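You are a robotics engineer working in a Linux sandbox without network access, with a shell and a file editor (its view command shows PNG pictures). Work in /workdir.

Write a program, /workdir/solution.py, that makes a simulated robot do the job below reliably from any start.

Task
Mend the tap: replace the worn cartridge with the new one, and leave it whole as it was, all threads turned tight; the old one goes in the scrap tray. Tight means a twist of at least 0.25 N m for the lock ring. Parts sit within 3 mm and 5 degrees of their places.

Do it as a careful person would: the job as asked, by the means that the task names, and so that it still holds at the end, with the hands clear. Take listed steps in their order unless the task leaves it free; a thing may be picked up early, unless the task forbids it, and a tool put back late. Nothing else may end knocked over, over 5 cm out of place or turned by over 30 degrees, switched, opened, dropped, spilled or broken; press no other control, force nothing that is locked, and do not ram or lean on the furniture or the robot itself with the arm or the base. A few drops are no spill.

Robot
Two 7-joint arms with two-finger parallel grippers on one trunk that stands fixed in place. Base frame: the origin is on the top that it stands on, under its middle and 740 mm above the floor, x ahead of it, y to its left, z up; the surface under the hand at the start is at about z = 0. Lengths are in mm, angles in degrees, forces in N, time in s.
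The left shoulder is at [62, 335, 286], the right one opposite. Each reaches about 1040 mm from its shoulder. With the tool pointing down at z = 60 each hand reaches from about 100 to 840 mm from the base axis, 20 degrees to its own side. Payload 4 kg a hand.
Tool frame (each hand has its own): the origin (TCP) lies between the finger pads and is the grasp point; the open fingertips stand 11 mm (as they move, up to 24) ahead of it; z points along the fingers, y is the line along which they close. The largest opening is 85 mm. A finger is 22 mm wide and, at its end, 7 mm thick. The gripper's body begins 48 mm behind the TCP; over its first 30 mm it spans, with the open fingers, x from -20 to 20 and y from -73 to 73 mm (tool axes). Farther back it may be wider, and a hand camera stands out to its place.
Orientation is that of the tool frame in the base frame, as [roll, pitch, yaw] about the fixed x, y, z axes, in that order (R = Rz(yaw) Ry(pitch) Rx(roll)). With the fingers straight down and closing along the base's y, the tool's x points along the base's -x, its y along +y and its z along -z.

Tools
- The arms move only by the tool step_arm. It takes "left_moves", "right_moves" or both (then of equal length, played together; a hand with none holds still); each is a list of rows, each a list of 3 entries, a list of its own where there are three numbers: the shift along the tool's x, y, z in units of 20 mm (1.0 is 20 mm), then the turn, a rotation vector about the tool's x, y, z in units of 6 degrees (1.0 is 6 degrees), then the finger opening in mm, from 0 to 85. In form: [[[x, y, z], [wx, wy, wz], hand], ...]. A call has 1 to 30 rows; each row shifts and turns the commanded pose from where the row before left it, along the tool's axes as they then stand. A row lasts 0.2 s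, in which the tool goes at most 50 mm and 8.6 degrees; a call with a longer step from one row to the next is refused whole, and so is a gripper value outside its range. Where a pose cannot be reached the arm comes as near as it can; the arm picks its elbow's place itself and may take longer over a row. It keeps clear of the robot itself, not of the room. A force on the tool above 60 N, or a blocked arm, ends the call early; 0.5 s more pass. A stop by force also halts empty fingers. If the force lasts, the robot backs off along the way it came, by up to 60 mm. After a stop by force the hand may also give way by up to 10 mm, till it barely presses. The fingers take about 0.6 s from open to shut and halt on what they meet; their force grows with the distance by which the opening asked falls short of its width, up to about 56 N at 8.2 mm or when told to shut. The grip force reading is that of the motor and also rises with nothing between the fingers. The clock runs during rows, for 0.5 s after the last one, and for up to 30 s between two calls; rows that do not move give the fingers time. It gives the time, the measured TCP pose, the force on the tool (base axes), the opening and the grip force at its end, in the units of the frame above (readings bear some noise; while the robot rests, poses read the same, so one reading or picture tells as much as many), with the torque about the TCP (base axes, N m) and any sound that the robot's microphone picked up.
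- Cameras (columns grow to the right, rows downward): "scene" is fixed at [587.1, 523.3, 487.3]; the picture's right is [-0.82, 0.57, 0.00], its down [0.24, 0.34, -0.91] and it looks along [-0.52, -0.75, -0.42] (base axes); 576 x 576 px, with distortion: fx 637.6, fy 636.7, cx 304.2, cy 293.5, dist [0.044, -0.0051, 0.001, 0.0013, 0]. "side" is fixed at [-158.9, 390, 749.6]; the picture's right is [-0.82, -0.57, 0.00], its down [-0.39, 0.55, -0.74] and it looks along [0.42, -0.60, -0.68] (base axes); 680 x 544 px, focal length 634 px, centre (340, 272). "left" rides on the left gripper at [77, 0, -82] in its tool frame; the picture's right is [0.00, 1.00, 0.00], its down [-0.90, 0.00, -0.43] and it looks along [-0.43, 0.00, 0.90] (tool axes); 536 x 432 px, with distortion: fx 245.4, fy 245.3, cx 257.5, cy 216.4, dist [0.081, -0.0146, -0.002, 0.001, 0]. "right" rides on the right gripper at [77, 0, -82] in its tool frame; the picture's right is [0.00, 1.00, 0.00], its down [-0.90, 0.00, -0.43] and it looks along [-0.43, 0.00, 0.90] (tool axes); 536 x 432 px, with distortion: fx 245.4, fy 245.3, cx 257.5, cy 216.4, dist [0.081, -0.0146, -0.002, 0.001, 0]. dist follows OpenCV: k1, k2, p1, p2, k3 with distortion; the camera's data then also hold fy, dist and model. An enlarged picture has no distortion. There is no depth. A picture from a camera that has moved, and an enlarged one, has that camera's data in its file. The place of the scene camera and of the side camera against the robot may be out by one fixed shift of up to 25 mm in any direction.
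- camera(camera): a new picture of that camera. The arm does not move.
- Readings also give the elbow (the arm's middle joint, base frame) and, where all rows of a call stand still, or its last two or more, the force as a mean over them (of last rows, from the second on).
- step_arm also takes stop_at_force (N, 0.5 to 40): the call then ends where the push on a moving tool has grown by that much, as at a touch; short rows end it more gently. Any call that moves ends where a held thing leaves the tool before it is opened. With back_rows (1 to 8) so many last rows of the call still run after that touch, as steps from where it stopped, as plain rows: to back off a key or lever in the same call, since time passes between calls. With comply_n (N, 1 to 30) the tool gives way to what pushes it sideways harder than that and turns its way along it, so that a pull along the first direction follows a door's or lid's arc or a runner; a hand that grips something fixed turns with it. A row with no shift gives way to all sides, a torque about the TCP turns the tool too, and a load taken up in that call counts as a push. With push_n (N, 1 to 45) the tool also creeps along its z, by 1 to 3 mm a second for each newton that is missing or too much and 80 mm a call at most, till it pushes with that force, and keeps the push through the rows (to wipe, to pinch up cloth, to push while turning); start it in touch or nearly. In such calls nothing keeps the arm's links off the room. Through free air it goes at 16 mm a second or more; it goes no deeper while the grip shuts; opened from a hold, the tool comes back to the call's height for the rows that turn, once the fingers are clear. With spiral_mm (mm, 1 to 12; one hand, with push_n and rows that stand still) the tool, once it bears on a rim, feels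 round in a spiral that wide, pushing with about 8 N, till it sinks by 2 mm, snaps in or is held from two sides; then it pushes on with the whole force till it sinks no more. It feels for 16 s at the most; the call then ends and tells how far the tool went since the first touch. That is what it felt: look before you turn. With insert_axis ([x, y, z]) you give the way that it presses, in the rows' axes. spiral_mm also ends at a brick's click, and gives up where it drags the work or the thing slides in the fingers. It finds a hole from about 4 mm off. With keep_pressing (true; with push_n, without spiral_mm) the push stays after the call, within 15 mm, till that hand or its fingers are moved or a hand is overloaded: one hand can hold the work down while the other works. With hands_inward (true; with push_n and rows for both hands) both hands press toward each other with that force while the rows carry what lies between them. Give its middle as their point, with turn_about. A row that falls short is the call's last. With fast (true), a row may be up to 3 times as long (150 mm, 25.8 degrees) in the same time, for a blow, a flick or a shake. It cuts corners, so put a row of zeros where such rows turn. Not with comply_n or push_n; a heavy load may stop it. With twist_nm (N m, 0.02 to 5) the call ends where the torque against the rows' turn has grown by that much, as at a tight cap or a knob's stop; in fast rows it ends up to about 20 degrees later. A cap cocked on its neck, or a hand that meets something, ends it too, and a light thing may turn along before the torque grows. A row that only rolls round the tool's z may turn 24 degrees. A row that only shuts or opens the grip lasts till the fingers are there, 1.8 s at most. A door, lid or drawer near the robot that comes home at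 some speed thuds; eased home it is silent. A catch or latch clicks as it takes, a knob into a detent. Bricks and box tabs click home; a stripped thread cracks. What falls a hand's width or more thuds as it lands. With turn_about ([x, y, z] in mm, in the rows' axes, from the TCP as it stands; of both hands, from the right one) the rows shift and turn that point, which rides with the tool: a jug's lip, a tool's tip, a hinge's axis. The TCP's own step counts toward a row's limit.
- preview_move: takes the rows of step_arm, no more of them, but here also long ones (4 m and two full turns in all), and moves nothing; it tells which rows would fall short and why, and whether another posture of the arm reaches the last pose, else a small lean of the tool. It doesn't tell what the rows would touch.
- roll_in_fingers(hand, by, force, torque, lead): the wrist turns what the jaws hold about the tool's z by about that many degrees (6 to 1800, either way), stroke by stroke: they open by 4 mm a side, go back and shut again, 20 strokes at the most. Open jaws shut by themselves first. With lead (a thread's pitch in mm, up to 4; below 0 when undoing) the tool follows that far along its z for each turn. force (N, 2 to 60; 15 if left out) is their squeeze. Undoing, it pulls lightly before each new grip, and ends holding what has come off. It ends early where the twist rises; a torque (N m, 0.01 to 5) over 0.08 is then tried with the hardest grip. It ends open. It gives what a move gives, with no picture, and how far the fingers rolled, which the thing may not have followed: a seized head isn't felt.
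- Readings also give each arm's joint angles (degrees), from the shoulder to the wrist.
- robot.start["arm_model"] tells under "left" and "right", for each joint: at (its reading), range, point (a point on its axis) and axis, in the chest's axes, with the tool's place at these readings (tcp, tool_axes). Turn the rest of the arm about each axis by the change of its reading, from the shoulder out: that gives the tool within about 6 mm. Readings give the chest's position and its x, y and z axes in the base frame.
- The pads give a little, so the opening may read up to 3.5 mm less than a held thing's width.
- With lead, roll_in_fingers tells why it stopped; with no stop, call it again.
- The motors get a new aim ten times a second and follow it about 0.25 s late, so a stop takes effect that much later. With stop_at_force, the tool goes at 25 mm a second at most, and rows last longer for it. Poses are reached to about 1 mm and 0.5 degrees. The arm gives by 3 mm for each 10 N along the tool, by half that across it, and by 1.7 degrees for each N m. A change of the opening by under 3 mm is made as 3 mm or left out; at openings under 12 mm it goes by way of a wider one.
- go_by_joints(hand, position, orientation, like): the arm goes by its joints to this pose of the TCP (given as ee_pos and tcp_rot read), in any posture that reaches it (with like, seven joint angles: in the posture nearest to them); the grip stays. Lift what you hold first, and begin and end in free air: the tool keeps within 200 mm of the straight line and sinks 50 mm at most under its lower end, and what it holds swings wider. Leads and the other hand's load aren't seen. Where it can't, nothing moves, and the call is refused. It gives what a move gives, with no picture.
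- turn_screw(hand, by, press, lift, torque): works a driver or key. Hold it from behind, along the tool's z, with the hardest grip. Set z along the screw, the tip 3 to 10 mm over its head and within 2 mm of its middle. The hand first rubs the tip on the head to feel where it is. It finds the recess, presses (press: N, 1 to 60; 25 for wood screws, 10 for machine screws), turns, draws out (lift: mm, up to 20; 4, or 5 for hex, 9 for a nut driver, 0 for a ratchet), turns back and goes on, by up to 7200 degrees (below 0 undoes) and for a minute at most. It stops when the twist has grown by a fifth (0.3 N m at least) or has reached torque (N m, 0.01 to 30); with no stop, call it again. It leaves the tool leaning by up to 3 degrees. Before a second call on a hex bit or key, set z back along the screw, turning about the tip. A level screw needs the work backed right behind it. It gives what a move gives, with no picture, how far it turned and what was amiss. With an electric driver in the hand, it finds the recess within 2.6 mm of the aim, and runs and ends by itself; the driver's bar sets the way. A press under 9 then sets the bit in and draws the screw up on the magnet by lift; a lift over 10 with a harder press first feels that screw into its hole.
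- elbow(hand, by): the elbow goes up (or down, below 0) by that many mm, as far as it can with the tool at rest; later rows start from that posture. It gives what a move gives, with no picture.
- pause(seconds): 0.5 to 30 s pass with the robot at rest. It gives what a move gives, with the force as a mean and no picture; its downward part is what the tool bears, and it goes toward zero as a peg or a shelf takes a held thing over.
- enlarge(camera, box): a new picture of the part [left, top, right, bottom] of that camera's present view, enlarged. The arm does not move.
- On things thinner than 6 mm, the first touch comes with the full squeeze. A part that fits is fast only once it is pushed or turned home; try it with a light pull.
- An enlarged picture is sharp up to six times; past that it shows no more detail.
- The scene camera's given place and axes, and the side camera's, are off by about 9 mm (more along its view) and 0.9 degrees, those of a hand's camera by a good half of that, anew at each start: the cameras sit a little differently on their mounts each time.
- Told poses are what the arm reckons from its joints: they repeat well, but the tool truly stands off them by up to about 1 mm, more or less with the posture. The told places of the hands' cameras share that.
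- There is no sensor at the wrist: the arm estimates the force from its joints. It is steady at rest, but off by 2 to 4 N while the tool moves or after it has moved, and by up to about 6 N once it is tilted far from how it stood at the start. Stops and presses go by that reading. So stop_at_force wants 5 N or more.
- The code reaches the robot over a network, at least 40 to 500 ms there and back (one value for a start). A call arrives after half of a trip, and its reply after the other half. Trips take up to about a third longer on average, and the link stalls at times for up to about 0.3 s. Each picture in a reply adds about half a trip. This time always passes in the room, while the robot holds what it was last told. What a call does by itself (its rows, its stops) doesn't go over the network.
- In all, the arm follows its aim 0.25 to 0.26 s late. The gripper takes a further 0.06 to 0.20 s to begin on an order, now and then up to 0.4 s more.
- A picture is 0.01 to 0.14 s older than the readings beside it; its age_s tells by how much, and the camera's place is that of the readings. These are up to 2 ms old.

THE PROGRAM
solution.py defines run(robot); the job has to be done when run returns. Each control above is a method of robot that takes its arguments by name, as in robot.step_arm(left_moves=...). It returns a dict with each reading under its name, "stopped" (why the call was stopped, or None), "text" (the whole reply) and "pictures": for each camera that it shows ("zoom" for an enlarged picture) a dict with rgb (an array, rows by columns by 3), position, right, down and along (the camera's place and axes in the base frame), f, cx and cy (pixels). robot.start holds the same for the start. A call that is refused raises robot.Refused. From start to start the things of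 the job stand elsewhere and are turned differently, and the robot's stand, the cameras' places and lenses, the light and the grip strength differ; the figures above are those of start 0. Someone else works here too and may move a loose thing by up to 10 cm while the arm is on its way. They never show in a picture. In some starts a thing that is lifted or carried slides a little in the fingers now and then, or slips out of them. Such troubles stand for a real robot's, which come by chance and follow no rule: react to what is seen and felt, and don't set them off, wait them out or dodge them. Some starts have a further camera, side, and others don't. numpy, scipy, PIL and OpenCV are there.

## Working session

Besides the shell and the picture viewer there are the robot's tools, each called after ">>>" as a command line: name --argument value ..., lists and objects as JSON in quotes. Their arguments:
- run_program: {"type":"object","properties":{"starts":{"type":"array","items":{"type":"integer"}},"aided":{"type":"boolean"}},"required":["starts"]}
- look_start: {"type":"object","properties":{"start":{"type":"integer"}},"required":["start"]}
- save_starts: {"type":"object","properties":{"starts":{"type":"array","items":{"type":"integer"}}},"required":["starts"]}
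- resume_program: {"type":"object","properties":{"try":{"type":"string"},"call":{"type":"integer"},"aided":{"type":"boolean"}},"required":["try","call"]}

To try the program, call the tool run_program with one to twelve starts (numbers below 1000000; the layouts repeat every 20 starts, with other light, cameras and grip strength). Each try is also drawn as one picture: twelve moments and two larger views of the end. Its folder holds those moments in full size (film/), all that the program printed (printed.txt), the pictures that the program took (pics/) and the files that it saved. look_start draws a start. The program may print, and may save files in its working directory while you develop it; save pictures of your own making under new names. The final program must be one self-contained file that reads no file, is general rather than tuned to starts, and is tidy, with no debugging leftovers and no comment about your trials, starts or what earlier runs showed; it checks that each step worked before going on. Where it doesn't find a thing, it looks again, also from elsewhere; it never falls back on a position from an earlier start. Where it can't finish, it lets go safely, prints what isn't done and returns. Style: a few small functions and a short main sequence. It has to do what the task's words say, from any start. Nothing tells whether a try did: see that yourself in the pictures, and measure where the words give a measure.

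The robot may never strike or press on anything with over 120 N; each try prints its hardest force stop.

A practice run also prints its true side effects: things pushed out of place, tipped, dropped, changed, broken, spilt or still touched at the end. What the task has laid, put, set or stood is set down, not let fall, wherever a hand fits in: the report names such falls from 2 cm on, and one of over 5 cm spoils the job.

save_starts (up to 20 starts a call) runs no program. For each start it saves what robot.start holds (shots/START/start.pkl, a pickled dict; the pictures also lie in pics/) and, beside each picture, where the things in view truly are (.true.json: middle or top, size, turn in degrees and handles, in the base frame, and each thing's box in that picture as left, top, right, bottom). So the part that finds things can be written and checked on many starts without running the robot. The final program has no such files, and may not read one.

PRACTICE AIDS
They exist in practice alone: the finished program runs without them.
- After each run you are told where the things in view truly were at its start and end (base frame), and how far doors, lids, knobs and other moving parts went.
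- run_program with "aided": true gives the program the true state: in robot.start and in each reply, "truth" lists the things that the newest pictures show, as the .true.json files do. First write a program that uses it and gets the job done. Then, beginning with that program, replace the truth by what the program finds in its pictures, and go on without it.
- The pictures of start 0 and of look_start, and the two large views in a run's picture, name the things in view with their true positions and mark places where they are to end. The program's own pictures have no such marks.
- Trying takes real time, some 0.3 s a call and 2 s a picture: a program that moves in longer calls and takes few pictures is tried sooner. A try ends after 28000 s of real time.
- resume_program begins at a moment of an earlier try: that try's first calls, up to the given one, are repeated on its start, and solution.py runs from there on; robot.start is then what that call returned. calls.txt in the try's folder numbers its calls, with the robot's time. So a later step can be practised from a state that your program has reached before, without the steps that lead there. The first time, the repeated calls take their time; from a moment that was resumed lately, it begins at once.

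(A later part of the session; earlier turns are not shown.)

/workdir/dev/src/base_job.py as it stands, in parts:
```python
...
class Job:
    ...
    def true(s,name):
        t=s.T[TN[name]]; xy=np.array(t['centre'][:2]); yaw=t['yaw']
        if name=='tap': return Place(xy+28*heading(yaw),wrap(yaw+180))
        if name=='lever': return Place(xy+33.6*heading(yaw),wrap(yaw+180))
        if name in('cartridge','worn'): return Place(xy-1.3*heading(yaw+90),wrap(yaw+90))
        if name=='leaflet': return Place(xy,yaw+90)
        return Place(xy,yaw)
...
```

>>> run_program --starts '[0,2,5,9,12,15]' --aided true

```text
start 0: the program crashed; ended at 432 s after 256 calls; force stops 0; side effects: none; picture: runs/019_start0/film.png
truly, at the start (base frame, mm): new cartridge middle [117.0, -151.0, 36.0], turned 156.0 degrees; dome cover middle [240.0, -100.0, 110.0], turned -90.0 degrees; tap lever middle [240.0, -66.0, 144.0], turned -90.0 degrees; faucet scrap top [220.0, 145.0, 4.0], turned -90.0 degrees; leaflet middle [512.0, -49.0, 133.0], turned -84.0 degrees; tap body middle [240.0, -72.0, 55.0], turned -90.0 degrees; scrap tray middle [220.0, 145.0, 15.0], turned -90.0 degrees
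truly, at the end (base frame, mm): new cartridge middle [241.0, -99.0, 106.0], turned -90.0 degrees; lock ring middle [240.0, -100.0, 108.0], turned 108.0 degrees; dome cover middle [340.0, -379.0, 12.0], turned 0.0 degrees; tap lever middle [341.0, -247.0, 18.0], turned -90.0 degrees; worn cartridge middle [219.0, 143.0, 40.0], turned 180.0 degrees; faucet scrap top [220.0, 145.0, 4.0], turned -90.0 degrees; tap body middle [240.0, -72.0, 55.0], turned -90.0 degrees; leaflet middle [512.0, -49.0, 133.0], turned -84.0 degrees; scrap tray middle [220.0, 145.0, 15.0], turned -90.0 degrees
 [ 0.5 -4.4 -1.6] [ 78.6  15.8  33.1 129.9 -14.4  37.7 133.5] -23.0
  try 3.5999999999999943 -2.8
set ring [ 440. -340.] -90 [440.0, -340.0, 8.0] 0
   MOVED 257.5 worn cartridge [241.0, -100.0, 111.0] -90.0 -> [241.0, -100.0, 116.0] -90.0 0 hand [239.9, -99.3, 160.6]
pulled worn peak 10.6 grip 55.6 8.7 [240.0, -72.0, 55.0] -90.0
cartridge Place(xy=array([ 117.52875764, -149.81239091]), yaw=-114.0) 2 10 41
   SLID 312.0 cartridge [-0.5 -0.9  0.   0.4  4. ] hand [256.9, -443.0, 244.6] op 8.7
   SLID 313.5 cartridge [ 0.2  0.5  0.2  0.2 -5. ] hand [275.6, -482.4, 245.8] op 8.7
staged [ 280. -480.] -165 {'name': 'new cartridge', 'centre': [281.0, -479.0, 36.0], 'size': [35.0, 38.0, 71.0], 'yaw': -75.0, 'tilt': 0, 'foot_top_z': [0.0, 71.0]}
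cartridge Place(xy=array([ 279.74429643, -479.33646476]), yaw=15.0) 0 0 74
inserted [240.5 -99.8 150.5] 3.5999999999999996 [ 0.4 -1.1  2.9] [241.0, -99.0, 106.0] -90.0
ring at 128.4
stroke 0 True 240 -1.5 [ 0.7 -4.4  8.3] [-0.03  0.28  0.1 ]
stroke 1 True 480 -2.2 [ 2.5 -2.8  4. ] [0.06 0.17 0.14]
stroke 2 True 720 -3.9 [ 1.2 -0.8  4.1] [-0.13  0.13  0.14]
stroke 3 True 961 -5.0 [ 1.7 -3.8  6. ] [0.04 0.07 0.01]
Traceback (most recent call last):
  File "solution.py", line 370, in run
    try: main(j)
         ~~~~^^^
  File "solution.py", line 469, in main
    R.jaws(62); R.play([R.row(turn=[0,0,-wrap(hi-yaw_and_tilt(R.rot)[0]-120)/10-12])]*10); p=at(tap.xy,z0-total/180); R.settle(p,downward(hi),1.0); R.jaws(0)
                ~~~~~~^^^^^^^^^^^^^^^^^^^^^^^^^^^^^^^^^^^^^^^^^^^^^^^^^^^^^^^^^^^^^^^^^^^
  File "solution.py", line 138, in play
    if self.link.call("step_arm", **{f"{self.side}_moves": rows[i:i + 30]}, **options)["stopped"]:
       ~~~~~~~~~~~~~~^^^^^^^^^^^^^^^^^^^^^^^^^^^^^^^^^^^^^^^^^^^^^^^^^^^^^^^^^^^^^^^^^
  File "solution.py", line 242, in logged
    r=call(name,**kw); s.watch(name,r); return r
  File "solution.py", line 186, in call
    self.reading = getattr(self.robot, name)(**arguments)
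                   ~~~~~~~~~~~~~~~~~~~~~~~~~^^^^^^^^^^^^^
Refused: row 1 steps farther than a row can; nothing moved

start 2: the program crashed; ended at 29 s after 9 calls; force stops 0; side effects: none; picture: runs/019_start2/film.png
truly, at the start (base frame, mm): new cartridge middle [7.0, -183.0, 36.0], turned -43.0 degrees; dome cover middle [190.0, -50.0, 110.0], turned -90.0 degrees; tap lever middle [190.0, -16.0, 144.0], turned -90.0 degrees; faucet scrap top [170.0, 195.0, 4.0], turned -90.0 degrees; leaflet middle [487.0, -97.0, 133.0], turned -78.0 degrees; small enamel tin middle [600.0, -570.0, 36.0], turned -77.0 degrees
truly, at the end (base frame, mm): new cartridge middle [7.0, -183.0, 36.0], turned -43.0 degrees; dome cover middle [190.0, -50.0, 110.0], turned -90.0 degrees; tap lever middle [190.0, -16.0, 144.0], turned -90.0 degrees; faucet scrap top [170.0, 195.0, 4.0], turned -90.0 degrees; leaflet middle [487.0, -97.0, 133.0], turned -78.0 degrees; tap body middle [190.0, -22.0, 55.0], turned -90.0 degrees
Traceback (most recent call last):
  File "solution.py", line 370, in run
    try: main(j)
         ~~~~^^^
  File "solution.py", line 390, in main
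    for n in ('tap','tray','leaflet','cartridge'): j.things[n]=j.true(n)
                                                               ~~~~~~^^^
  File "solution.py", line 264, in true
    t=s.T[TN[name]]; xy=np.array(t['centre'][:2]); yaw=t['yaw']
      ~~~^^^^^^^^^^
KeyError: 'scrap tray'

start 5: the program crashed; ended at 35 s after 9 calls; force stops 0; side effects: none; picture: runs/019_start5/film.png
truly, at the start (base frame, mm): new cartridge middle [250.0, -394.0, 36.0], turned -110.0 degrees; dome cover middle [240.0, -150.0, 110.0], turned -90.0 degrees; tap lever middle [240.0, -116.0, 144.0], turned -90.0 degrees; faucet scrap top [220.0, 95.0, 4.0], turned -90.0 degrees; leaflet middle [521.0, -97.0, 133.0], turned -96.0 degrees; small enamel tin middle [650.0, -670.0, 36.0], turned -77.0 degrees; tap body middle [240.0, -122.0, 55.0], turned -90.0 degrees
truly, at the end (base frame, mm): new cartridge middle [250.0, -394.0, 36.0], turned -110.0 degrees; dome cover middle [240.0, -150.0, 110.0], turned -90.0 degrees; tap lever middle [240.0, -116.0, 144.0], turned -90.0 degrees; faucet scrap top [220.0, 95.0, 4.0], turned -90.0 degrees; tap body middle [240.0, -122.0, 55.0], turned -90.0 degrees; leaflet middle [521.0, -97.0, 133.0], turned -96.0 degrees
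Traceback (most recent call last):
  File "solution.py", line 370, in run
    try: main(j)
         ~~~~^^^
  File "solution.py", line 390, in main
    for n in ('tap','tray','leaflet','cartridge'): j.things[n]=j.true(n)
                                                               ~~~~~~^^^
  File "solution.py", line 264, in true
    t=s.T[TN[name]]; xy=np.array(t['centre'][:2]); yaw=t['yaw']
      ~~~^^^^^^^^^^
KeyError: 'scrap tray'

start 9: the program ran to its end; ended at 511 s after 344 calls; force stops 0; side effects: none; picture: runs/019_start9/film.png
truly, at the start (base frame, mm): new cartridge middle [209.0, -233.0, 36.0], turned 121.0 degrees; dome cover middle [290.0, -50.0, 110.0], turned -90.0 degrees; tap lever middle [290.0, -16.0, 144.0], turned -90.0 degrees; faucet scrap top [270.0, 195.0, 4.0], turned -90.0 degrees; leaflet middle [531.0, 50.0, 133.0], turned -93.0 degrees; tap body middle [290.0, -22.0, 55.0], turned -90.0 degrees; scrap tray middle [270.0, 195.0, 15.0], turned -90.0 degrees
truly, at the end (base frame, mm): new cartridge middle [291.0, -50.0, 105.0], turned -90.0 degrees; lock ring middle [290.0, -50.0, 107.0], turned -23.0 degrees; dome cover middle [290.0, -50.0, 110.0], turned -90.0 degrees; tap lever middle [290.0, -17.0, 144.0], turned -90.0 degrees; worn cartridge middle [270.0, 194.0, 40.0], turned 180.0 degrees; faucet scrap top [270.0, 195.0, 4.0], turned -90.0 degrees; tap body middle [290.0, -22.0, 55.0], turned -90.0 degrees; leaflet middle [531.0, 50.0, 133.0], turned -93.0 degrees; scrap tray middle [270.0, 195.0, 15.0], turned -90.0 degrees
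2.0 mm and 0.0 degrees)']
set lever [ 320. -260.] 270.0 [321.0, -229.0, 18.0] 0
   heard pop 138.4
   MOVED 138.4 dome cover [290.0, -50.0, 110.0] -90.0 -> [290.0, -50.0, 115.0] -90.0 0 hand [290.8, -49.6, 126.4]
pulled dome peak 14.6 grip 50.6 56.0 [290.0, -22.0, 55.0] -90.0
set dome [ 440. -240.] -90 [440.0, -240.0, 12.0] 0
undo -0.37 undo -0.25 undo -0.3 undo -0.17 
stroke 0 True 229 1.3 [-4.8 -1.4  0.2] [-115.8  -23.7 -156.9  117.3  -14.1   41.6  144. ] 146.0
stroke 1 True 457 2.9 [-3.4 -0.9 -6.6] [ -90.3  -33.8 -119.5  116.5  -38.    51.8  159.2] 14.0
stroke 2 True 685 3.8 [-0.5 -4.  -5.4] [ -89.7  -34.5 -118.1  116.2  -38.7   52.9  160.8] -117.0
stroke 3 True 913 5.6 [ 1.6 -0.6 -8.6] [ -88.6  -35.  -116.4  116.4  -39.8   53.5  162.1] 111.0
  try 0.0 -16.7
stroke 4 True 1141 9.2 [-1.7  0.1 -2. ] [ -88.1  -35.9 -114.1  115.8  -41.    55.9  163.8] -21.0
  try 2.4000000000000057 -1.5
set ring [ 380. -340.] 0 [379.0, -340.0, 8.0] 0
   MOVED 256.4 worn cartridge [291.0, -50.0, 110.0] -90.0 -> [291.0, -51.0, 117.0] -90.0 0 hand [289.7, -50.0, 162.7]
   MOVED 257.9 worn cartridge [291.0, -50.0, 120.0] -90.0 -> [292.0, -50.0, 125.0] -90.0 0 hand [289.6, -49.7, 170.0]
pulled worn peak 11.8 grip 51.1 8.8 [290.0, -22.0, 55.0] -90.0
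   !! 276.3 ['right hand out of reach, approached as far as the arm can: row 6 (row 6: joint 6 at its end (1 is at the shoulder); short by 20.0 mm and 0.0 degrees)']
cartridge Place(xy=array([ 210.11431749, -232.3304505 ]), yaw=-149.0) 2 10 74
staged [ 500. -320.] -150 {'name': 'new cartridge', 'centre': [500.0, -319.0, 36.0], 'size': [35.0, 38.0, 71.0], 'yaw': -59.0, 'tilt': 0, 'foot_top_z': [0.0, 71.0]}
cartridge Place(xy=array([ 498.88568251, -319.6695495 ]), yaw=31.0) 0 0 56
inserted [290.4 -49.7 150.1] 3.2 [ 1.8 -0.2  1.6] [291.0, -50.0, 106.0] -90.0
ring at 127.9
stroke 0 True 240 -1.8 [-1.5 -1.9  4.8] [ 0.24  0.09 -0.01]
stroke 1 True 480 -2.6 [-1.9  0.   2.4] [-0.07 -0.01 -0.05]
stroke 2 True 720 -3.6 [-2.8  0.7  2.8] [ 0.28 -0.04  0.05]
stroke 3 True 960 -5.9 [ 2.2 -1.4  3.9] [ 0.01  0.58 -0.06]
stroke 4 False 1094 -5.8 [ 0.4  0.5 -0.7] [ 0.19 -0.03 -0.95]
  tight [-0.95, -0.48, 0.72, 1.0] [290.0, -50.0, 107.0]
dome at [289.5 -50.  121.8] [ 0.1 -1.  -0.4]
   heard snap 468.2
pressed dome z 146.7 145.5 F 19.8
   !! 469.1 ['stopped in row 2 (right hand): the held thing left the tool; the commanded pose is now the measured one']
lever at [289.8 -50.8 149.3] [ 1.4 -0.5 -0.2]
   heard snap 508.1
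pressed lever z 175.3 174.0 F 30.0

start 12: the program crashed; ended at 35 s after 9 calls; force stops 0; side effects: none; picture: runs/019_start12/film.png
truly, at the start (base frame, mm): new cartridge middle [75.0, -94.0, 36.0], turned 113.0 degrees; dome cover middle [190.0, -100.0, 110.0], turned -90.0 degrees; tap lever middle [190.0, -66.0, 144.0], turned -90.0 degrees; faucet scrap top [170.0, 145.0, 4.0], turned -90.0 degrees; leaflet middle [439.0, -207.0, 133.0], turned -77.0 degrees; small enamel tin middle [600.0, -620.0, 36.0], turned -77.0 degrees
truly, at the end (base frame, mm): new cartridge middle [75.0, -94.0, 36.0], turned 113.0 degrees; dome cover middle [190.0, -100.0, 110.0], turned -90.0 degrees; tap lever middle [190.0, -66.0, 144.0], turned -90.0 degrees; faucet scrap top [170.0, 145.0, 4.0], turned -90.0 degrees; leaflet middle [439.0, -207.0, 133.0], turned -77.0 degrees; tap body middle [190.0, -72.0, 55.0], turned -90.0 degrees
Traceback (most recent call last):
  File "solution.py", line 370, in run
    try: main(j)
         ~~~~^^^
  File "solution.py", line 390, in main
    for n in ('tap','tray','leaflet','cartridge'): j.things[n]=j.true(n)
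                                                               ~~~~~~^^^
  File "solution.py", line 264, in true
    t=s.T[TN[name]]; xy=np.array(t['centre'][:2]); yaw=t['yaw']
      ~~~^^^^^^^^^^
KeyError: 'scrap tray'

start 15: the program crashed; ended at 252 s after 130 calls; force stops 0; side effects: faucet ring is still touched; picture: runs/019_start15/film.png
truly, at the start (base frame, mm): new cartridge middle [273.0, -88.0, 36.0], turned -11.0 degrees; dome cover middle [240.0, 50.0, 110.0], turned -90.0 degrees; tap lever middle [240.0, 84.0, 144.0], turned -90.0 degrees; faucet scrap top [220.0, 295.0, 4.0], turned -90.0 degrees; leaflet middle [418.0, -26.0, 133.0], turned -91.0 degrees; scrap tray middle [220.0, 295.0, 15.0], turned -90.0 degrees; tap body middle [240.0, 78.0, 55.0], turned -90.0 degrees
truly, at the end (base frame, mm): new cartridge middle [273.0, -88.0, 36.0], turned -11.0 degrees; lock ring middle [240.0, 50.0, 159.0], turned -21.0 degrees; dome cover middle [460.0, -318.0, 12.0], turned -180.0 degrees; tap lever middle [340.0, -345.0, 18.0], turned -90.0 degrees; worn cartridge middle [241.0, 50.0, 106.0], turned -90.0 degrees; faucet scrap top [220.0, 295.0, 4.0], turned -90.0 degrees; tap body middle [240.0, 78.0, 55.0], turned -90.0 degrees; leaflet middle [410.0, 6.0, 133.0], turned -90.0 degrees; scrap tray middle [220.0, 295.0, 15.0], turned -90.0 degrees
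]
   !! 80.1 ['left hand out of reach, approached as far as the arm can: row 1 (row 1: the arm would meet the other arm; short by 21.0 mm and 7.0 degrees)']
   OFF left [166.         -67.35382907 144.20765814] [247.2 175.4 362.6] [  9.   -5.  -44.3 102.2  12.4  89.1 -45.1]
   !! 81.1 ['left hand out of reach, approached as far as the arm can: row 1 (row 1: the arm would meet the other arm; short by 19.0 mm and 6.0 degrees)']
pressing False [ 51.1        190.89230485 321.11539031] [-1.9  1.8  1.3]
pulled lever peak 16.8 grip 52.4 47.9 [240.0, 78.0, 55.0] -90.0
   !! 116.2 ['left hand out of reach, approached as far as the arm can: row 1 (row 1: the arm would meet the other arm; short by 35.0 mm and 0.0 degrees)']
   !! 117.2 ['left hand out of reach, approached as far as the arm can: row 1 (row 1: the arm would meet the other arm; short by 26.0 mm and 0.0 degrees)']
set lever [ 340. -380.] 270.0 [340.0, -345.0, 18.0] 0
   heard pop 153.4
pulled dome peak 1.6 grip 53.8 56.1 [240.0, 78.0, 55.0] -90.0
set dome [ 460. -320.] -90 [460.0, -318.0, 12.0] 0
   MOVED 172.1 leaflet [421.0, -29.0, 133.0] -90.0 -> [410.0, 6.0, 133.0] -90.0 0 hand [240.8, 51.7, 245.5]
undo -0.03 undo 0.06 undo 0.07 undo 0.12 
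stroke 0 True 228 0.8 [ 1.   1.7 -1.5] [-111.   -28.4 -169.3  107.1   -7.    44.9  121.5] 147.0
stroke 1 True 456 3.6 [ 0.5  0.8 -6.4] [-109.8  -28.3 -167.5  106.6   -8.1   45.8  114.5] 14.0
stroke 2 True 685 4.0 [-1.3  2.2 -6.1] [-110.6  -28.2 -168.7  106.7   -7.4   45.7  114.1] -118.0
stroke 3 True 914 5.2 [ 1.5 -3.4 -5.6] [-109.4  -28.2 -167.   106.6   -8.2   46.   115.1] 111.0
  try 0.09999999999999432 -12.6
stroke 4 True 1142 8.1 [ 0.7  0.  -1. ] [-109.4  -28.  -167.3  106.1   -7.8   46.8  114.2] -21.0
  try 3.0 -1.3
Traceback (most recent call last):
  File "solution.py", line 370, in run
    try: main(j)
         ~~~~^^^
  File "solution.py", line 423, in main
    j.set_down('ring',22.5,66,[0,90,-90,45])
    ~~~~~~~~~~^^^^^^^^^^^^^^^^^^^^^^^^^^^^^^
  File "solution.py", line 304, in set_down
    s.refresh(); xy,yaw=s.spot(name,z,opening,yaws); rot=downward(yaw)
                        ~~~~~~^^^^^^^^^^^^^^^^^^^^^
  File "solution.py", line 302, in spot
    return best[1],best[2]
           ~~~~^^^
TypeError: 'NoneType' object is not subscriptable
```

```bash
cd /workdir; for s in 0 9 15; do echo == $s; cat runs/019_start$s/printed.txt | cut -c1-260 | head -70; done
```

```text
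== 0
steady (55, -38, 30, 30, 30, np.float64(19.385833055890416))
pressing True [-0.09230485 -0.3         4.21539031] [ 0.   1.9 16.2]
   heard pop 89.7
   MOVED 89.7 tap lever [240.0, -67.0, 144.0] -90.0 -> [240.0, -67.0, 150.0] -90.0 0 hand [239.8, -100.4, 154.7]
pulled lever peak 19.1 grip 54.6 48.0 [240.0, -72.0, 55.0] -90.0
set lever [ 340. -280.] 270.0 [341.0, -247.0, 18.0] 0
   heard pop 127.3
   MOVED 127.3 dome cover [240.0, -100.0, 110.0] -90.0 -> [240.0, -100.0, 115.0] -90.0 0 hand [240.1, -99.9, 124.4]
pulled dome peak 8.2 grip 55.2 56.1 [240.0, -72.0, 55.0] -90.0
set dome [ 340. -380.] 90 [340.0, -379.0, 12.0] 0
undo -0.12 undo 0.09 undo 0.07 undo 0.06 
stroke 0 True 228 1.3 [ 1.9  1.1 -0.7] [ -1.9  48.7 -86.3 128.3  57.1  63.5  58.6] 146.0
stroke 1 True 456 3.0 [ 2.  -2.4 -5.7] [ 66.6  15.4  18.1 130.   -8.   35.5 125.6] 13.0
stroke 2 True 685 4.0 [ 3.8 -1.3 -4.9] [ 78.3  16.3  32.5 130.5 -14.4  36.4 133.1] -119.0
stroke 3 True 913 5.0 [ 3.6 -3.4 -6.4] [ 77.3  16.   31.4 130.3 -13.9  36.6 132.6] 109.0
stroke 4 True 1141 8.4 [ 0.5 -4.4 -1.6] [ 78.6  15.8  33.1 129.9 -14.4  37.7 133.5] -23.0
  try 3.5999999999999943 -2.8
set ring [ 440. -340.] -90 [440.0, -340.0, 8.0] 0
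   MOVED 257.5 worn cartridge [241.0, -100.0, 111.0] -90.0 -> [241.0, -100.0, 116.0] -90.0 0 hand [239.9, -99.3, 160.6]
pulled worn peak 10.6 grip 55.6 8.7 [240.0, -72.0, 55.0] -90.0
cartridge Place(xy=array([ 117.52875764, -149.81239091]), yaw=-114.0) 2 10 41
   SLID 312.0 cartridge [-0.5 -0.9  0.   0.4  4. ] hand [256.9, -443.0, 244.6] op 8.7
   SLID 313.5 cartridge [ 0.2  0.5  0.2  0.2 -5. ] hand [275.6, -482.4, 245.8] op 8.7
staged [ 280. -480.] -165 {'name': 'new cartridge', 'centre': [281.0, -479.0, 36.0], 'size': [35.0, 38.0, 71.0], 'yaw': -75.0, 'tilt': 0, 'foot_top_z': [0.0, 71.0]}
cartridge Place(xy=array([ 279.74429643, -479.33646476]), yaw=15.0) 0 0 74
inserted [240.5 -99.8 150.5] 3.5999999999999996 [ 0.4 -1.1  2.9] [241.0, -99.0, 106.0] -90.0
ring at 128.4
stroke 0 True 240 -1.5 [ 0.7 -4.4  8.3] [-0.03  0.28  0.1 ]
stroke 1 True 480 -2.2 [ 2.5 -2.8  4. ] [0.06 0.17 0.14]
stroke 2 True 720 -3.9 [ 1.2 -0.8  4.1] [-0.13  0.13  0.14]
stroke 3 True 961 -5.0 [ 1.7 -3.8  6. ] [0.04 0.07 0.01]
Traceback (most recent call last):
  File "solution.py", line 370, in run
    try: main(j)
         ~~~~^^^
  File "solution.py", line 469, in main
    R.jaws(62); R.play([R.row(turn=[0,0,-wrap(hi-yaw_and_tilt(R.rot)[0]-120)/10-12])]*10); p=at(tap.xy,z0-total/180); R.settle(p,downward(hi),1.0); R.jaws(0)
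                ~~~~~~^^^^^^^^^^^^^^^^^^^^^^^^^^^^^^^^^^^^^^^^^^^^^^^^^^^^^^^^^^^^^^^^^^^
  File "solution.py", line 138, in play
    if self.link.call("step_arm", **{f"{self.side}_moves": rows[i:i + 30]}, **options)["stopped"]:
       ~~~~~~~~~~~~~~^^^^^^^^^^^^^^^^^^^^^^^^^^^^^^^^^^^^^^^^^^^^^^^^^^^^^^^^^^^^^^^^^
  File "solution.py", line 242, in logged
    r=call(name,**kw); s.watch(name,r); return r
  File "solution.py", line 186, in call
    self.reading = getattr(self.robot, name)(**arguments)
                   ~~~~~~~~~~~~~~~~~~~~~~~~~^^^^^^^^^^^^^
Refused: row 1 steps farther than a row can; nothing moved
== 9
steady (-55, 38, 30, 195, 195, np.float64(26.630649960403304))
   !! 68.6 ['left hand out of reach, approached as far as the arm can: row 30 (row 30: the arm would meet the other arm; short by 8.0 mm and 4.0 degrees)']
   !! 69.4 ['left hand out of reach, approached as far as the arm can: row 1 (row 1: the arm would meet the other arm; short by 14.0 mm and 7.0 degrees)']
   !! 70.2 ['left hand out of reach, approached as far as the arm can: row 1 (row 1: the arm would meet the other arm; short by 19.0 mm and 7.0 degrees)']
   OFF left [ 182.45334051 -123.63497125  144.20765814] [236.  108.2 355.3] [ 26.2  -7.8 -38.9 106.   14.3  77.1 -16.1]
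   !! 70.9 ['left hand out of reach, approached as far as the arm can: row 1 (row 1: the arm would meet the other arm; short by 20.0 mm and 6.0 degrees)']
pressing False [ -4.30889008 216.10582854 312.21539031] [ 0.  -1.7  0.4]
   heard pop 101.0
   MOVED 101.0 tap lever [290.0, -16.0, 144.0] -90.0 -> [290.0, -16.0, 153.0] -90.0 0 hand [289.9, -49.5, 158.1]
pulled lever peak 19.5 grip 49.2 48.0 [290.0, -22.0, 55.0] -90.0
   !! 102.6 ['left hand out of reach, approached as far as the arm can: row 1 (row 1: the arm would meet the other arm; short by 32.0 mm and 0.0 degrees)']
set lever [ 320. -260.] 270.0 [321.0, -229.0, 18.0] 0
   heard pop 138.4
   MOVED 138.4 dome cover [290.0, -50.0, 110.0] -90.0 -> [290.0, -50.0, 115.0] -90.0 0 hand [290.8, -49.6, 126.4]
pulled dome peak 14.6 grip 50.6 56.0 [290.0, -22.0, 55.0] -90.0
set dome [ 440. -240.] -90 [440.0, -240.0, 12.0] 0
undo -0.37 undo -0.25 undo -0.3 undo -0.17 
stroke 0 True 229 1.3 [-4.8 -1.4  0.2] [-115.8  -23.7 -156.9  117.3  -14.1   41.6  144. ] 146.0
stroke 1 True 457 2.9 [-3.4 -0.9 -6.6] [ -90.3  -33.8 -119.5  116.5  -38.    51.8  159.2] 14.0
stroke 2 True 685 3.8 [-0.5 -4.  -5.4] [ -89.7  -34.5 -118.1  116.2  -38.7   52.9  160.8] -117.0
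stroke 3 True 913 5.6 [ 1.6 -0.6 -8.6] [ -88.6  -35.  -116.4  116.4  -39.8   53.5  162.1] 111.0
  try 0.0 -16.7
stroke 4 True 1141 9.2 [-1.7  0.1 -2. ] [ -88.1  -35.9 -114.1  115.8  -41.    55.9  163.8] -21.0
  try 2.4000000000000057 -1.5
set ring [ 380. -340.] 0 [379.0, -340.0, 8.0] 0
   MOVED 256.4 worn cartridge [291.0, -50.0, 110.0] -90.0 -> [291.0, -51.0, 117.0] -90.0 0 hand [289.7, -50.0, 162.7]
   MOVED 257.9 worn cartridge [291.0, -50.0, 120.0] -90.0 -> [292.0, -50.0, 125.0] -90.0 0 hand [289.6, -49.7, 170.0]
pulled worn peak 11.8 grip 51.1 8.8 [290.0, -22.0, 55.0] -90.0
   !! 276.3 ['right hand out of reach, approached as far as the arm can: row 6 (row 6: joint 6 at its end (1 is at the shoulder); short by 20.0 mm and 0.0 degrees)']
cartridge Place(xy=array([ 210.11431749, -232.3304505 ]), yaw=-149.0) 2 10 74
staged [ 500. -320.] -150 {'name': 'new cartridge', 'centre': [500.0, -319.0, 36.0], 'size': [35.0, 38.0, 71.0], 'yaw': -59.0, 'tilt': 0, 'foot_top_z': [0.0, 71.0]}
cartridge Place(xy=array([ 498.88568251, -319.6695495 ]), yaw=31.0) 0 0 56
inserted [290.4 -49.7 150.1] 3.2 [ 1.8 -0.2  1.6] [291.0, -50.0, 106.0] -90.0
ring at 127.9
stroke 0 True 240 -1.8 [-1.5 -1.9  4.8] [ 0.24  0.09 -0.01]
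stroke 1 True 480 -2.6 [-1.9  0.   2.4] [-0.07 -0.01 -0.05]
stroke 2 True 720 -3.6 [-2.8  0.7  2.8] [ 0.28 -0.04  0.05]
stroke 3 True 960 -5.9 [ 2.2 -1.4  3.9] [ 0.01  0.58 -0.06]
stroke 4 False 1094 -5.8 [ 0.4  0.5 -0.7] [ 0.19 -0.03 -0.95]
  tight [-0.95, -0.48, 0.72, 1.0] [290.0, -50.0, 107.0]
dome at [289.5 -50.  121.8] [ 0.1 -1.  -0.4]
   heard snap 468.2
pressed dome z 146.7 145.5 F 19.8
   !! 469.1 ['stopped in row 2 (right hand): the held thing left the tool; the commanded pose is now the measured one']
lever at [289.8 -50.8 149.3] [ 1.4 -0.5 -0.2]
   heard snap 508.1
pressed lever z 175.3 174.0 F 30.0
== 15
steady (-55, 38, 30, 240, 240, np.float64(26.63064996040331))
   heard pop 77.9
   !! 77.9 ['left hand out of reach, approached as far as the arm can: row 23 (row 23: the arm would meet the other arm; short by 14.0 mm and 6.0 degrees)', 'heard: pop']
   MOVED 77.9 tap lever [240.0, 84.0, 144.0] -90.0 -> [240.0, 84.0, 149.0] -90.0 0 hand [240.1, 49.9, 153.9]
   !! 79.1 ['left hand out of reach, approached as far as the arm can: row 2 (row 2: the arm would meet the other arm; short by 16.0 mm and 7.0 degrees)']
   !! 80.1 ['left hand out of reach, approached as far as the arm can: row 1 (row 1: the arm would meet the other arm; short by 21.0 mm and 7.0 degrees)']
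   OFF left [166.         -67.35382907 144.20765814] [247.2 175.4 362.6] [  9.   -5.  -44.3 102.2  12.4  89.1 -45.1]
   !! 81.1 ['left hand out of reach, approached as far as the arm can: row 1 (row 1: the arm would meet the other arm; short by 19.0 mm and 6.0 degrees)']
pressing False [ 51.1        190.89230485 321.11539031] [-1.9  1.8  1.3]
pulled lever peak 16.8 grip 52.4 47.9 [240.0, 78.0, 55.0] -90.0
   !! 116.2 ['left hand out of reach, approached as far as the arm can: row 1 (row 1: the arm would meet the other arm; short by 35.0 mm and 0.0 degrees)']
   !! 117.2 ['left hand out of reach, approached as far as the arm can: row 1 (row 1: the arm would meet the other arm; short by 26.0 mm and 0.0 degrees)']
set lever [ 340. -380.] 270.0 [340.0, -345.0, 18.0] 0
   heard pop 153.4
pulled dome peak 1.6 grip 53.8 56.1 [240.0, 78.0, 55.0] -90.0
set dome [ 460. -320.] -90 [460.0, -318.0, 12.0] 0
   MOVED 172.1 leaflet [421.0, -29.0, 133.0] -90.0 -> [410.0, 6.0, 133.0] -90.0 0 hand [240.8, 51.7, 245.5]
undo -0.03 undo 0.06 undo 0.07 undo 0.12 
stroke 0 True 228 0.8 [ 1.   1.7 -1.5] [-111.   -28.4 -169.3  107.1   -7.    44.9  121.5] 147.0
stroke 1 True 456 3.6 [ 0.5  0.8 -6.4] [-109.8  -28.3 -167.5  106.6   -8.1   45.8  114.5] 14.0
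stroke 2 True 685 4.0 [-1.3  2.2 -6.1] [-110.6  -28.2 -168.7  106.7   -7.4   45.7  114.1] -118.0
stroke 3 True 914 5.2 [ 1.5 -3.4 -5.6] [-109.4  -28.2 -167.   106.6   -8.2   46.   115.1] 111.0
  try 0.09999999999999432 -12.6
stroke 4 True 1142 8.1 [ 0.7  0.  -1. ] [-109.4  -28.  -167.3  106.1   -7.8   46.8  114.2] -21.0
  try 3.0 -1.3
Traceback (most recent call last):
  File "solution.py", line 370, in run
    try: main(j)
         ~~~~^^^
  File "solution.py", line 423, in main
    j.set_down('ring',22.5,66,[0,90,-90,45])
    ~~~~~~~~~~^^^^^^^^^^^^^^^^^^^^^^^^^^^^^^
  File "solution.py", line 304, in set_down
    s.refresh(); xy,yaw=s.spot(name,z,opening,yaws); rot=downward(yaw)
                        ~~~~~~^^^^^^^^^^^^^^^^^^^^^
  File "solution.py", line 302, in spot
    return best[1],best[2]
           ~~~~^^^
TypeError: 'NoneType' object is not subscriptable
```

View /workdir/runs/019_start15/film.png

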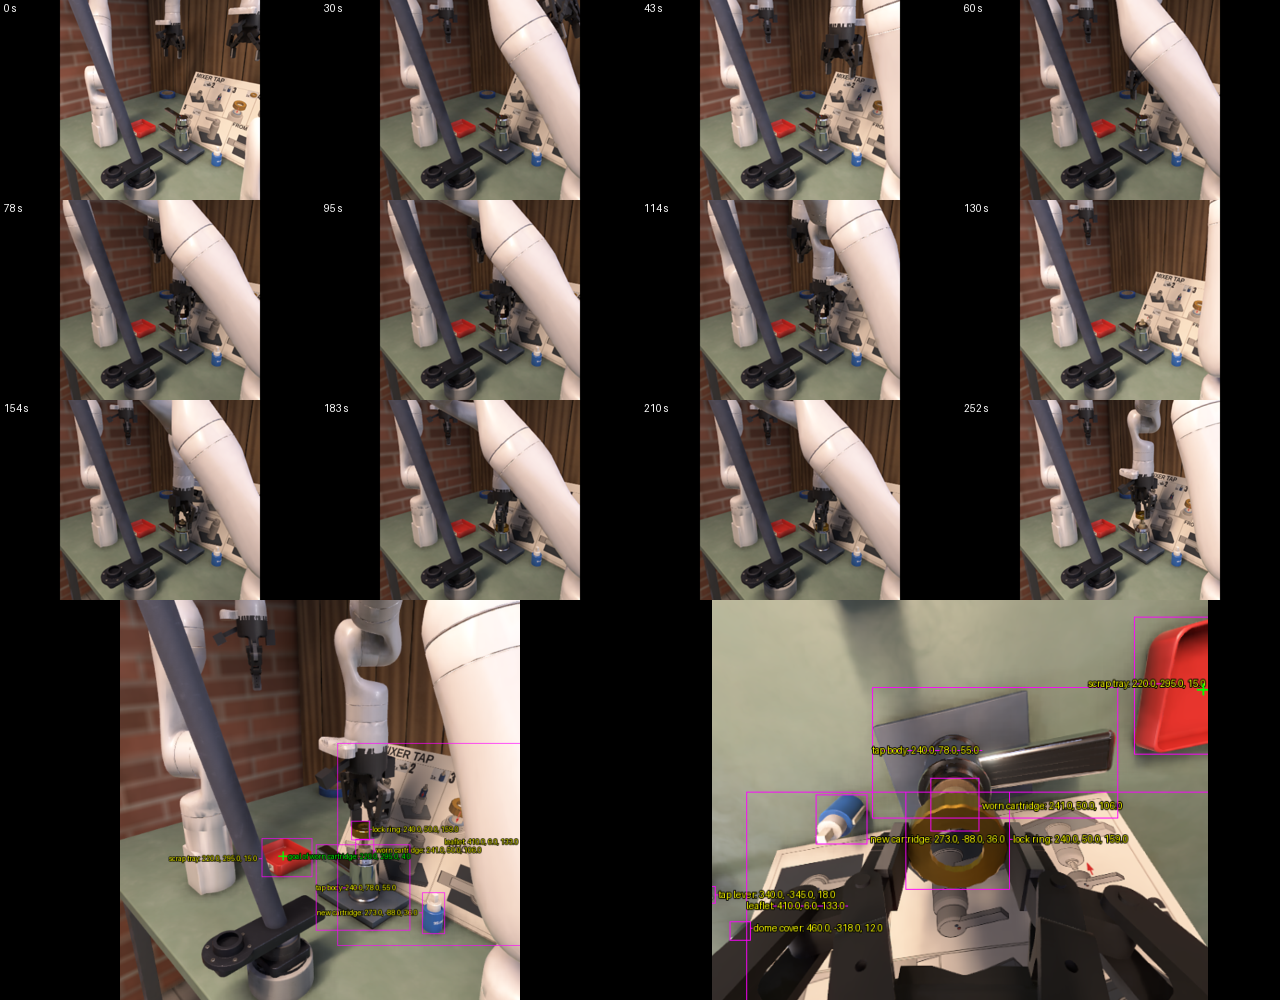

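```bash
cd /workdir; grep -l roll_in runs/*/solution.py; for f in $(grep -l roll_in runs/*/solution.py); do d=$(dirname $f); echo "== $d"; grep -A1 roll_in $d/printed.txt | cut -c1-420; grep roll_in $f; done; echo; sed -n '/^def run/,$p' runs/016_start0/solution.py; for s in 0 1 2 3 4 5 6 7 8 9 10 19; do echo "-- $s"; grep -v '^move\|^grip\|^ *|' runs/016_start$s/printed.txt | cut -c1-250 | tail -6; done
```

```text
runs/006_start6/solution.py
runs/007_start6/solution.py
== runs/006_start6
roll_in_fingers t=119.7 right p=[289.5, -2.4, 125.1] rot=[179.7, 0.3, -79.6] F=[-2.2, -1.4, -1.3] T=[0.03, -0.27, -0.06] op=74.8 gf=0.2 j7=167.9 
      | fingers rolled: -551.0 | strokes: 5
    R.call('roll_in_fingers',hand='right',by=-720,force=40,lead=-1.5)
== runs/007_start6
roll_in_fingers t=193.6 right p=[289.6, -2.1, 128.9] rot=[-180.0, -0.1, -88.9] F=[-0.7, -0.5, 0.1] T=[0.08, 0.01, 0.03] op=74.8 gf=0.1 j7=164.1 
      | fingers rolled: -710.0 | strokes: 5
--
roll_in_fingers t=216.6 right p=[289.5, -2.2, 128.6] rot=[-179.9, -0.1, 98.8] F=[-1.2, -0.1, -0.5] T=[-0.05, -0.18, 0.08] op=75.2 gf=0.1 j7=23.9 STOP it turns too hard, or the strokes slip, at about 1.24 N m
      | fingers rolled: -7.0 | strokes: 2 | stopped: it turns too hard, or the strokes slip, at about 1.24 N m
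--
roll_in_fingers t=229.8 right p=[289.8, -3.0, 129.0] rot=[179.9, 0.0, 119.4] F=[-0.8, 1.0, -2.3] T=[-0.21, -0.05, 0.08] op=64.4 gf=0.1 j7=40.5 STOP it turns too hard, or the strokes slip, at about 1.23 N m
      | fingers rolled: -22.0 | strokes: 2 | stopped: it turns too hard, or the strokes slip, at about 1.23 N m
--
roll_in_fingers t=243.0 right p=[291.1, -4.0, 129.0] rot=[179.8, -0.2, 140.2] F=[-0.8, 2.3, -2.1] T=[-0.46, -0.15, -0.01] op=64.4 gf=0.0 j7=57.7 STOP it turns too hard, or the strokes slip, at about 1.21 N m
      | fingers rolled: -22.0 | strokes: 2 | stopped: it turns too hard, or the strokes slip, at about 1.21 N m
        r=R.call('roll_in_fingers',hand='right',by=-720,force=40,lead=-2)

def run(robot):
    Arm.show=lambda s,tag='':None
    R=Arm(robot,'right'); L=Arm(robot,'left')
    T=truth(robot.start); c=np.array(T['dome cover']['centre'])
    L.move([L.pos[0],L.pos[1],420]); L.move([380,450,420],down(180))
    R.r=L.r
    R.move([R.pos[0],R.pos[1],400]); R.move([c[0],c[1],400],down(-90)); R.move([c[0],c[1],200],down(-90))
    R.move([c[0],c[1],148],down(-90),step=10)
    print('at',R.pos,R.r['right_tcp_rot'],R.r['right_joint angles'])
    R.set(0)
    f0=R.r['right_wrist_force'][2]
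    log=[]
    for i in range(22):
        r=R.rows([[[0,0,-0.05],[0,0,0],0]],'pull')
        T=truth(r)
        log.append((round(r['right_wrist_force'][2]-f0,1),round(R.pos[2]-148,1),T['dome cover']['centre'][2]))
        if 'heard' in r['text']: break
        if T['dome cover']['centre'][2]>113: break
    print('grip',r['right_finger_force'],'pull',[tuple(map(float,l)) for l in log[-4:]],r.get('heard'))
    if 'heard' not in r['text']: return
    R.move([c[0],c[1],146],down(-90),step=2,stop_at_force=6)
    R.set(70); R.move([c[0],c[1],200],down(-90)); R.set(0)
    R.move([c[0],c[1],165],down(-90),step=2,stop_at_force=6)
    print('top at',R.pos[2])
    log=[]
    for i in range(22):
        r=R.rows([[[0,0,0.05],[0,0,0],0]],'push')
        log.append((round(r['right_wrist_force'][2],1),round(R.pos[2],1)))
        if 'heard' in r['text'] or log[-1][0]>52: break
    print('push',[tuple(map(float,l)) for l in log[-4:]],r.get('heard'))
    R.move([c[0],c[1],220],down(-90))
-- 0
at [240.5 -99.5 147.7] [-179.9, 0.3, -90.4] [170.9, -43.8, 89.1, 129.4, 51.0, 63.1, 158.5]
top at 175.5
push [(22.9, 175.2), (25.7, 175.1), (28.2, 175.1), (29.2, 174.3)] snap
-- 1
at [290.5  50.1 148.2] [-180.0, 0.2, -90.1] [16.8, 56.4, -80.3, 99.2, 57.5, 76.7, 160.7]
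top at 174.8
push [(17.8, 174.5), (20.1, 174.5), (22.6, 174.4), (23.5, 173.9)] snap
-- 2
at [189.8 -50.  148.5] [179.8, 0.1, -90.2] [10.4, 46.7, -87.8, 123.3, 52.5, 66.3, 145.1]
top at 175.6
push [(20.9, 175.3), (23.6, 175.3), (26.2, 175.2), (28.1, 174.2)] snap
-- 3
at [289.7  49.8 148.6] [-180.0, 0.1, -90.0] [16.9, 56.2, -80.2, 99.2, 57.2, 76.7, 160.8]
top at 175.5
push [(24.1, 175.1), (26.2, 175.1), (26.0, 175.0), (28.5, 174.3)] snap
-- 4
at [290.4 -49.9 148.2] [-179.8, 0.3, -89.8] [1.1, 57.7, -91.4, 114.5, 59.9, 78.2, 157.3]
top at 175.1
push [(30.5, 174.8), (32.7, 174.7), (35.1, 174.7), (38.6, 174.6)] snap
-- 5
at [ 240.  -149.9  147.6] [179.9, 0.2, -90.2] [38.7, 8.2, -6.4, 133.2, 1.2, 38.6, -136.2]
top at 175.6
push [(19.8, 175.3), (22.5, 175.3), (24.9, 175.2), (24.0, 174.1)] snap
-- 6
at [289.4  -0.5 147.8] [180.0, 0.0, -89.7] [9.4, 54.9, -83.6, 107.1, 57.2, 75.1, 160.3]
top at 196.2
push [(41.5, 195.7), (43.7, 195.7), (46.3, 195.7), (48.6, 195.6)] None
-- 7
at [ 289.3 -150.7  147.7] [-180.0, 0.3, -90.1] [62.2, 12.5, 29.1, 128.7, -9.6, 40.6, -116.4]
top at 175.6
push [(25.1, 175.4), (27.9, 175.2), (27.8, 175.2), (30.5, 174.4)] snap
-- 8
at [ 239.7 -150.2  147.4] [-179.8, -0.2, -90.1] [21.7, 9.5, -26.2, 132.8, 7.1, 38.9, -143.2]
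top at 176.0
push [(26.5, 175.7), (29.3, 175.6), (32.1, 175.6), (33.6, 174.8)] snap
-- 9
at [290.3 -50.  148. ] [179.9, -0.1, -89.7] [1.4, 57.8, -91.2, 114.1, 59.7, 78.4, 157.7]
top at 175.5
push [(24.4, 175.2), (26.9, 175.2), (29.1, 175.1), (30.6, 175.0)] snap
-- 10
at [240.5 -99.4 148. ] [-179.8, 0.2, -90.1] [171.0, -43.4, 89.5, 129.3, 50.7, 62.7, 159.2]
top at 175.7
push [(11.3, 175.5), (13.7, 175.4), (16.6, 175.4), (16.7, 174.2)] snap
-- 19
at [ 189.1 -150.2  148.3] [179.9, 0.2, -90.0] [40.0, 4.3, -14.5, 137.9, 1.4, 37.9, -145.6]
top at 175.5
push [(19.8, 175.2), (22.6, 175.2), (25.4, 175.1), (26.2, 174.4)] snap
```

```bash
cd /workdir; for s in 0 1 2 3 4 5 6 7 8 9 10 19; do echo "-- $s $(grep '^grip' runs/016_start$s/printed.txt | cut -c1-250)"; done; cat dev/kin.py; grep -n "stopped\|text" runs/019_start9/printed.txt | head
```

```text
-- 0 grip 54.4 pull [(-10.6, 0.0, 110.0), (-14.2, 0.1, 110.0), (-17.6, 0.1, 110.0), (-1.9, 5.3, 110.0)] pop
-- 1 grip 59.1 pull [(-12.9, 0.7, 110.0), (-12.7, 0.7, 110.0), (-14.7, 0.7, 110.0), (-2.3, 10.4, 110.0)] pop
-- 2 grip 42.7 pull [(-13.8, 0.8, 110.0), (-17.1, 0.8, 110.0), (-20.3, 0.9, 110.0), (-6.8, 9.6, 110.0)] pop
-- 3 grip 55.7 pull [(-9.7, 0.8, 110.0), (-13.1, 0.8, 110.0), (-16.1, 0.8, 110.0), (-2.6, 9.7, 110.0)] pop
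-- 4 grip 51.0 pull [(-17.9, 0.3, 110.0), (-20.0, 0.3, 110.0), (-20.3, 0.2, 110.0), (-3.5, 10.1, 110.0)] pop
-- 5 grip 51.1 pull [(-10.3, -0.1, 110.0), (-13.7, -0.1, 110.0), (-17.0, -0.1, 110.0), (-1.8, 5.6, 110.0)] pop
-- 6 grip 47.9 pull [(-22.2, 0.7, 110.0), (-24.3, 1.6, 112.0), (-26.9, 2.6, 112.0), (-5.9, 12.3, 110.0)] pop
-- 7 grip 43.7 pull [(-10.1, 0.2, 110.0), (-13.6, 0.2, 110.0), (-16.9, 0.2, 110.0), (-2.4, 6.6, 110.0)] pop
-- 8 grip 50.3 pull [(-10.8, -0.4, 110.0), (-14.1, -0.4, 110.0), (-17.3, -0.4, 110.0), (-2.7, 7.3, 110.0)] pop
-- 9 grip 49.1 pull [(-13.3, 0.3, 110.0), (-16.6, 0.3, 110.0), (-20.0, 0.3, 110.0), (-2.6, 9.9, 110.0)] pop
-- 10 grip 49.2 pull [(-3.2, 0.2, 110.0), (-5.7, 0.2, 110.0), (-8.6, 0.2, 110.0), (-2.7, 4.7, 110.0)] pop
-- 19 grip 43.8 pull [(-13.6, 0.8, 110.0), (-17.2, 0.8, 110.0), (-20.4, 0.8, 110.0), (-2.5, 8.7, 110.0)] pop
class Kin:
    def __init__(s, start, side):
        m = start['arm_model'][side]
        s.at = np.array(m['at']); s.lim = np.array(m['range'])
        s.pt = np.array(m['point']) + start['chest position']; s.ax = np.array(m['axis'])
        s.ax /= np.linalg.norm(s.ax,axis=1)[:,None]
        s.tcp = np.array(m['tcp']) + start['chest position']; s.R0 = Rot.from_matrix(np.array(m['tool_axes']).T)
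    def fk(s, q):
        R, t = Rot.identity(), np.zeros(3); P=[]; A=[]
        for p, a, d in zip(s.pt, s.ax, np.radians(q - s.at)):
            P.append(R.apply(p)+t); A.append(R.apply(a))
            r = Rot.from_rotvec(a*d)
            t = t + R.apply(p - r.apply(p)); R = R*r
        return R.apply(s.tcp)+t, R*s.R0, np.array(P), np.array(A)
    def ik(s, p, R, q):
        q=np.array(q,float); free=[0,1,3,4,5,6]
        for _ in range(60):
            t,Rt,P,A=s.fk(q)
            e=np.r_[p-t,(R*Rt.inv()).as_rotvec()*300]
            if np.abs(e).max()<0.1: break
            J=np.c_[np.cross(A,t-P),A*300].T[:,free]
            dq=np.degrees(np.linalg.solve(J.T@J+100*np.eye(6),J.T@e))
            q[free]+=dq*min(1,20/np.abs(dq).max())
        return (q+180)%360-180, np.abs(e).max()
44:   !! 469.1 ['stopped in row 2 (right hand): the held thing left the tool; the commanded pose is now the measured one']
```

```bash
cd /workdir; python3 - <<'EOF'
import pickle,json,glob,numpy as np
s=pickle.load(open('shots/0/start.pkl','rb'))
print(s['arm_model']['right']['range']); print(s.keys()); print({k:(v if k!='rgb' else v.shape) for k,v in s['pictures']['right'].items()})
for i in range(20):
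    T={}
    for f in glob.glob(f'shots/{i}/pics/*.true.json'):
        j=json.load(open(f)); j=j if isinstance(j,list) else j.get('things',j)
        for t in j: T[t['name']]=t
    g=lambda n:(T[n].get('centre') or T[n].get('top'))[:2]+[T[n]['yaw']] if n in T else None
    print(i,'tap',g('dome cover'),'cart',g('new cartridge'),'leaf',g('leaflet'),'tray',g('faucet scrap'),[(n,T[n].get('centre')) for n in T if n not in('dome cover','new cartridge','leaflet','faucet scrap','tap lever','tap body','scrap tray')], s['pictures']['right']['f'] if 0 else '')
EOF
```

```text
[[-175.0, 175.0], [-126.0, 126.0], [-175.0, 175.0], [2.0, 145.0], [-175.0, 175.0], [-117.0, 117.0], [-175.0, 175.0]]
dict_keys(['stopped', 'text', 'time_s', 'left_ee_pos', 'left_tcp_rot', 'left_wrist_force', 'left_torque', 'left_opening', 'left_finger_force', 'left_joint angles', 'left_elbow', 'right_ee_pos', 'right_tcp_rot', 'right_wrist_force', 'right_torque', 'right_opening', 'right_finger_force', 'right_joint angles', 'right_elbow', 'chest position', 'chest axes', 'pictures', 'arm_model'])
{'position': array([ 266.8, -306.1,  469.8]), 'right': array([ 9.e-04,  1.e+00, -4.e-04]), 'down': array([ 9.023e-01, -7.000e-04,  4.311e-01]), 'along': array([ 4.311e-01, -7.000e-04, -9.023e-01]), 'f': 245.4, 'cx': 257.5, 'cy': 216.4, 'fy': 245.3, 'dist': array([ 0.081 , -0.0146, -0.002 ,  0.001 ,  0.    ]), 'model': 'radial', 'age_s': 0.04, 'rgb': (432, 536, 3)}
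0 tap [240.0, -100.0, -90.0] cart [117.0, -151.0, 156.0] leaf [512.0, -49.0, -84.0] tray [220.0, 145.0, -90.0] [] 
1 tap [290.0, 50.0, -90.0] cart [140.0, -98.0, 88.0] leaf [513.0, 62.0, -93.0] tray [270.0, 295.0, -90.0] [] 
2 tap [190.0, -50.0, -90.0] cart [7.0, -183.0, -43.0] leaf [487.0, -97.0, -78.0] tray [170.0, 195.0, -90.0] [('small enamel tin', [600.0, -570.0, 36.0])] 
3 tap [290.0, 50.0, -90.0] cart [172.0, 71.0, 109.0] leaf [522.0, 46.0, -106.0] tray [270.0, 295.0, -90.0] [] 
4 tap [290.0, -50.0, -90.0] cart [386.0, -212.0, 88.0] leaf [571.0, -15.0, -102.0] tray [270.0, 195.0, -90.0] [] 
5 tap [240.0, -150.0, -90.0] cart [250.0, -394.0, -110.0] leaf [521.0, -97.0, -96.0] tray [220.0, 95.0, -90.0] [('small enamel tin', [650.0, -670.0, 36.0])] 
6 tap [290.0, 0.0, -90.0] cart [278.0, -189.0, 61.0] leaf [550.0, -25.0, -86.0] tray [270.0, 245.0, -90.0] [] 
7 tap [290.0, -150.0, -90.0] cart [165.0, -271.0, -163.0] leaf [561.0, -145.0, -81.0] tray [270.0, 95.0, -90.0] [] 
8 tap [240.0, -150.0, -90.0] cart [256.0, -310.0, -26.0] leaf [451.0, -51.0, -90.0] tray [220.0, 95.0, -90.0] [] 
9 tap [290.0, -50.0, -90.0] cart [209.0, -233.0, 121.0] leaf [531.0, 50.0, -93.0] tray [270.0, 195.0, -90.0] [] 
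10 tap [240.0, -100.0, -90.0] cart [78.0, -175.0, 115.0] leaf [508.0, -186.0, -93.0] tray [220.0, 145.0, -90.0] [] 
11 tap [240.0, 0.0, -90.0] cart [258.0, -208.0, 86.0] leaf [508.0, -85.0, -85.0] tray [220.0, 245.0, -90.0] [] 
12 tap [190.0, -100.0, -90.0] cart [75.0, -94.0, 113.0] leaf [439.0, -207.0, -77.0] tray [170.0, 145.0, -90.0] [('small enamel tin', [600.0, -620.0, 36.0])] 
13 tap [290.0, 50.0, -90.0] cart [175.0, -78.0, 125.0] leaf [562.0, 160.0, -105.0] tray [270.0, 295.0, -90.0] [] 
14 tap [290.0, 0.0, -90.0] cart [433.0, -124.0, -37.0] leaf [637.0, 92.0, -82.0] tray [270.0, 245.0, -90.0] [] 
15 tap [240.0, 50.0, -90.0] cart [273.0, -88.0, -11.0] leaf [418.0, -26.0, -91.0] tray [220.0, 295.0, -90.0] [] 
16 tap [240.0, 0.0, -90.0] cart [123.0, -245.0, -121.0] leaf [521.0, 75.0, -93.0] tray [220.0, 245.0, -90.0] [] 
17 tap [290.0, -50.0, -90.0] cart [231.0, -235.0, 20.0] leaf [566.0, -26.0, -89.0] tray [270.0, 195.0, -90.0] [] 
18 tap [190.0, -50.0, -90.0] cart [234.0, -319.0, 14.0] leaf [480.0, -25.0, -83.0] tray [170.0, 195.0, -90.0] [('small enamel tin', [600.0, -570.0, 36.0])] 
19 tap [190.0, -150.0, -90.0] cart [83.0, -154.0, 92.0] leaf [419.0, -16.0, -84.0] tray [170.0, 95.0, -90.0] [('small enamel tin', [600.0, -670.0, 36.0])] 
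```

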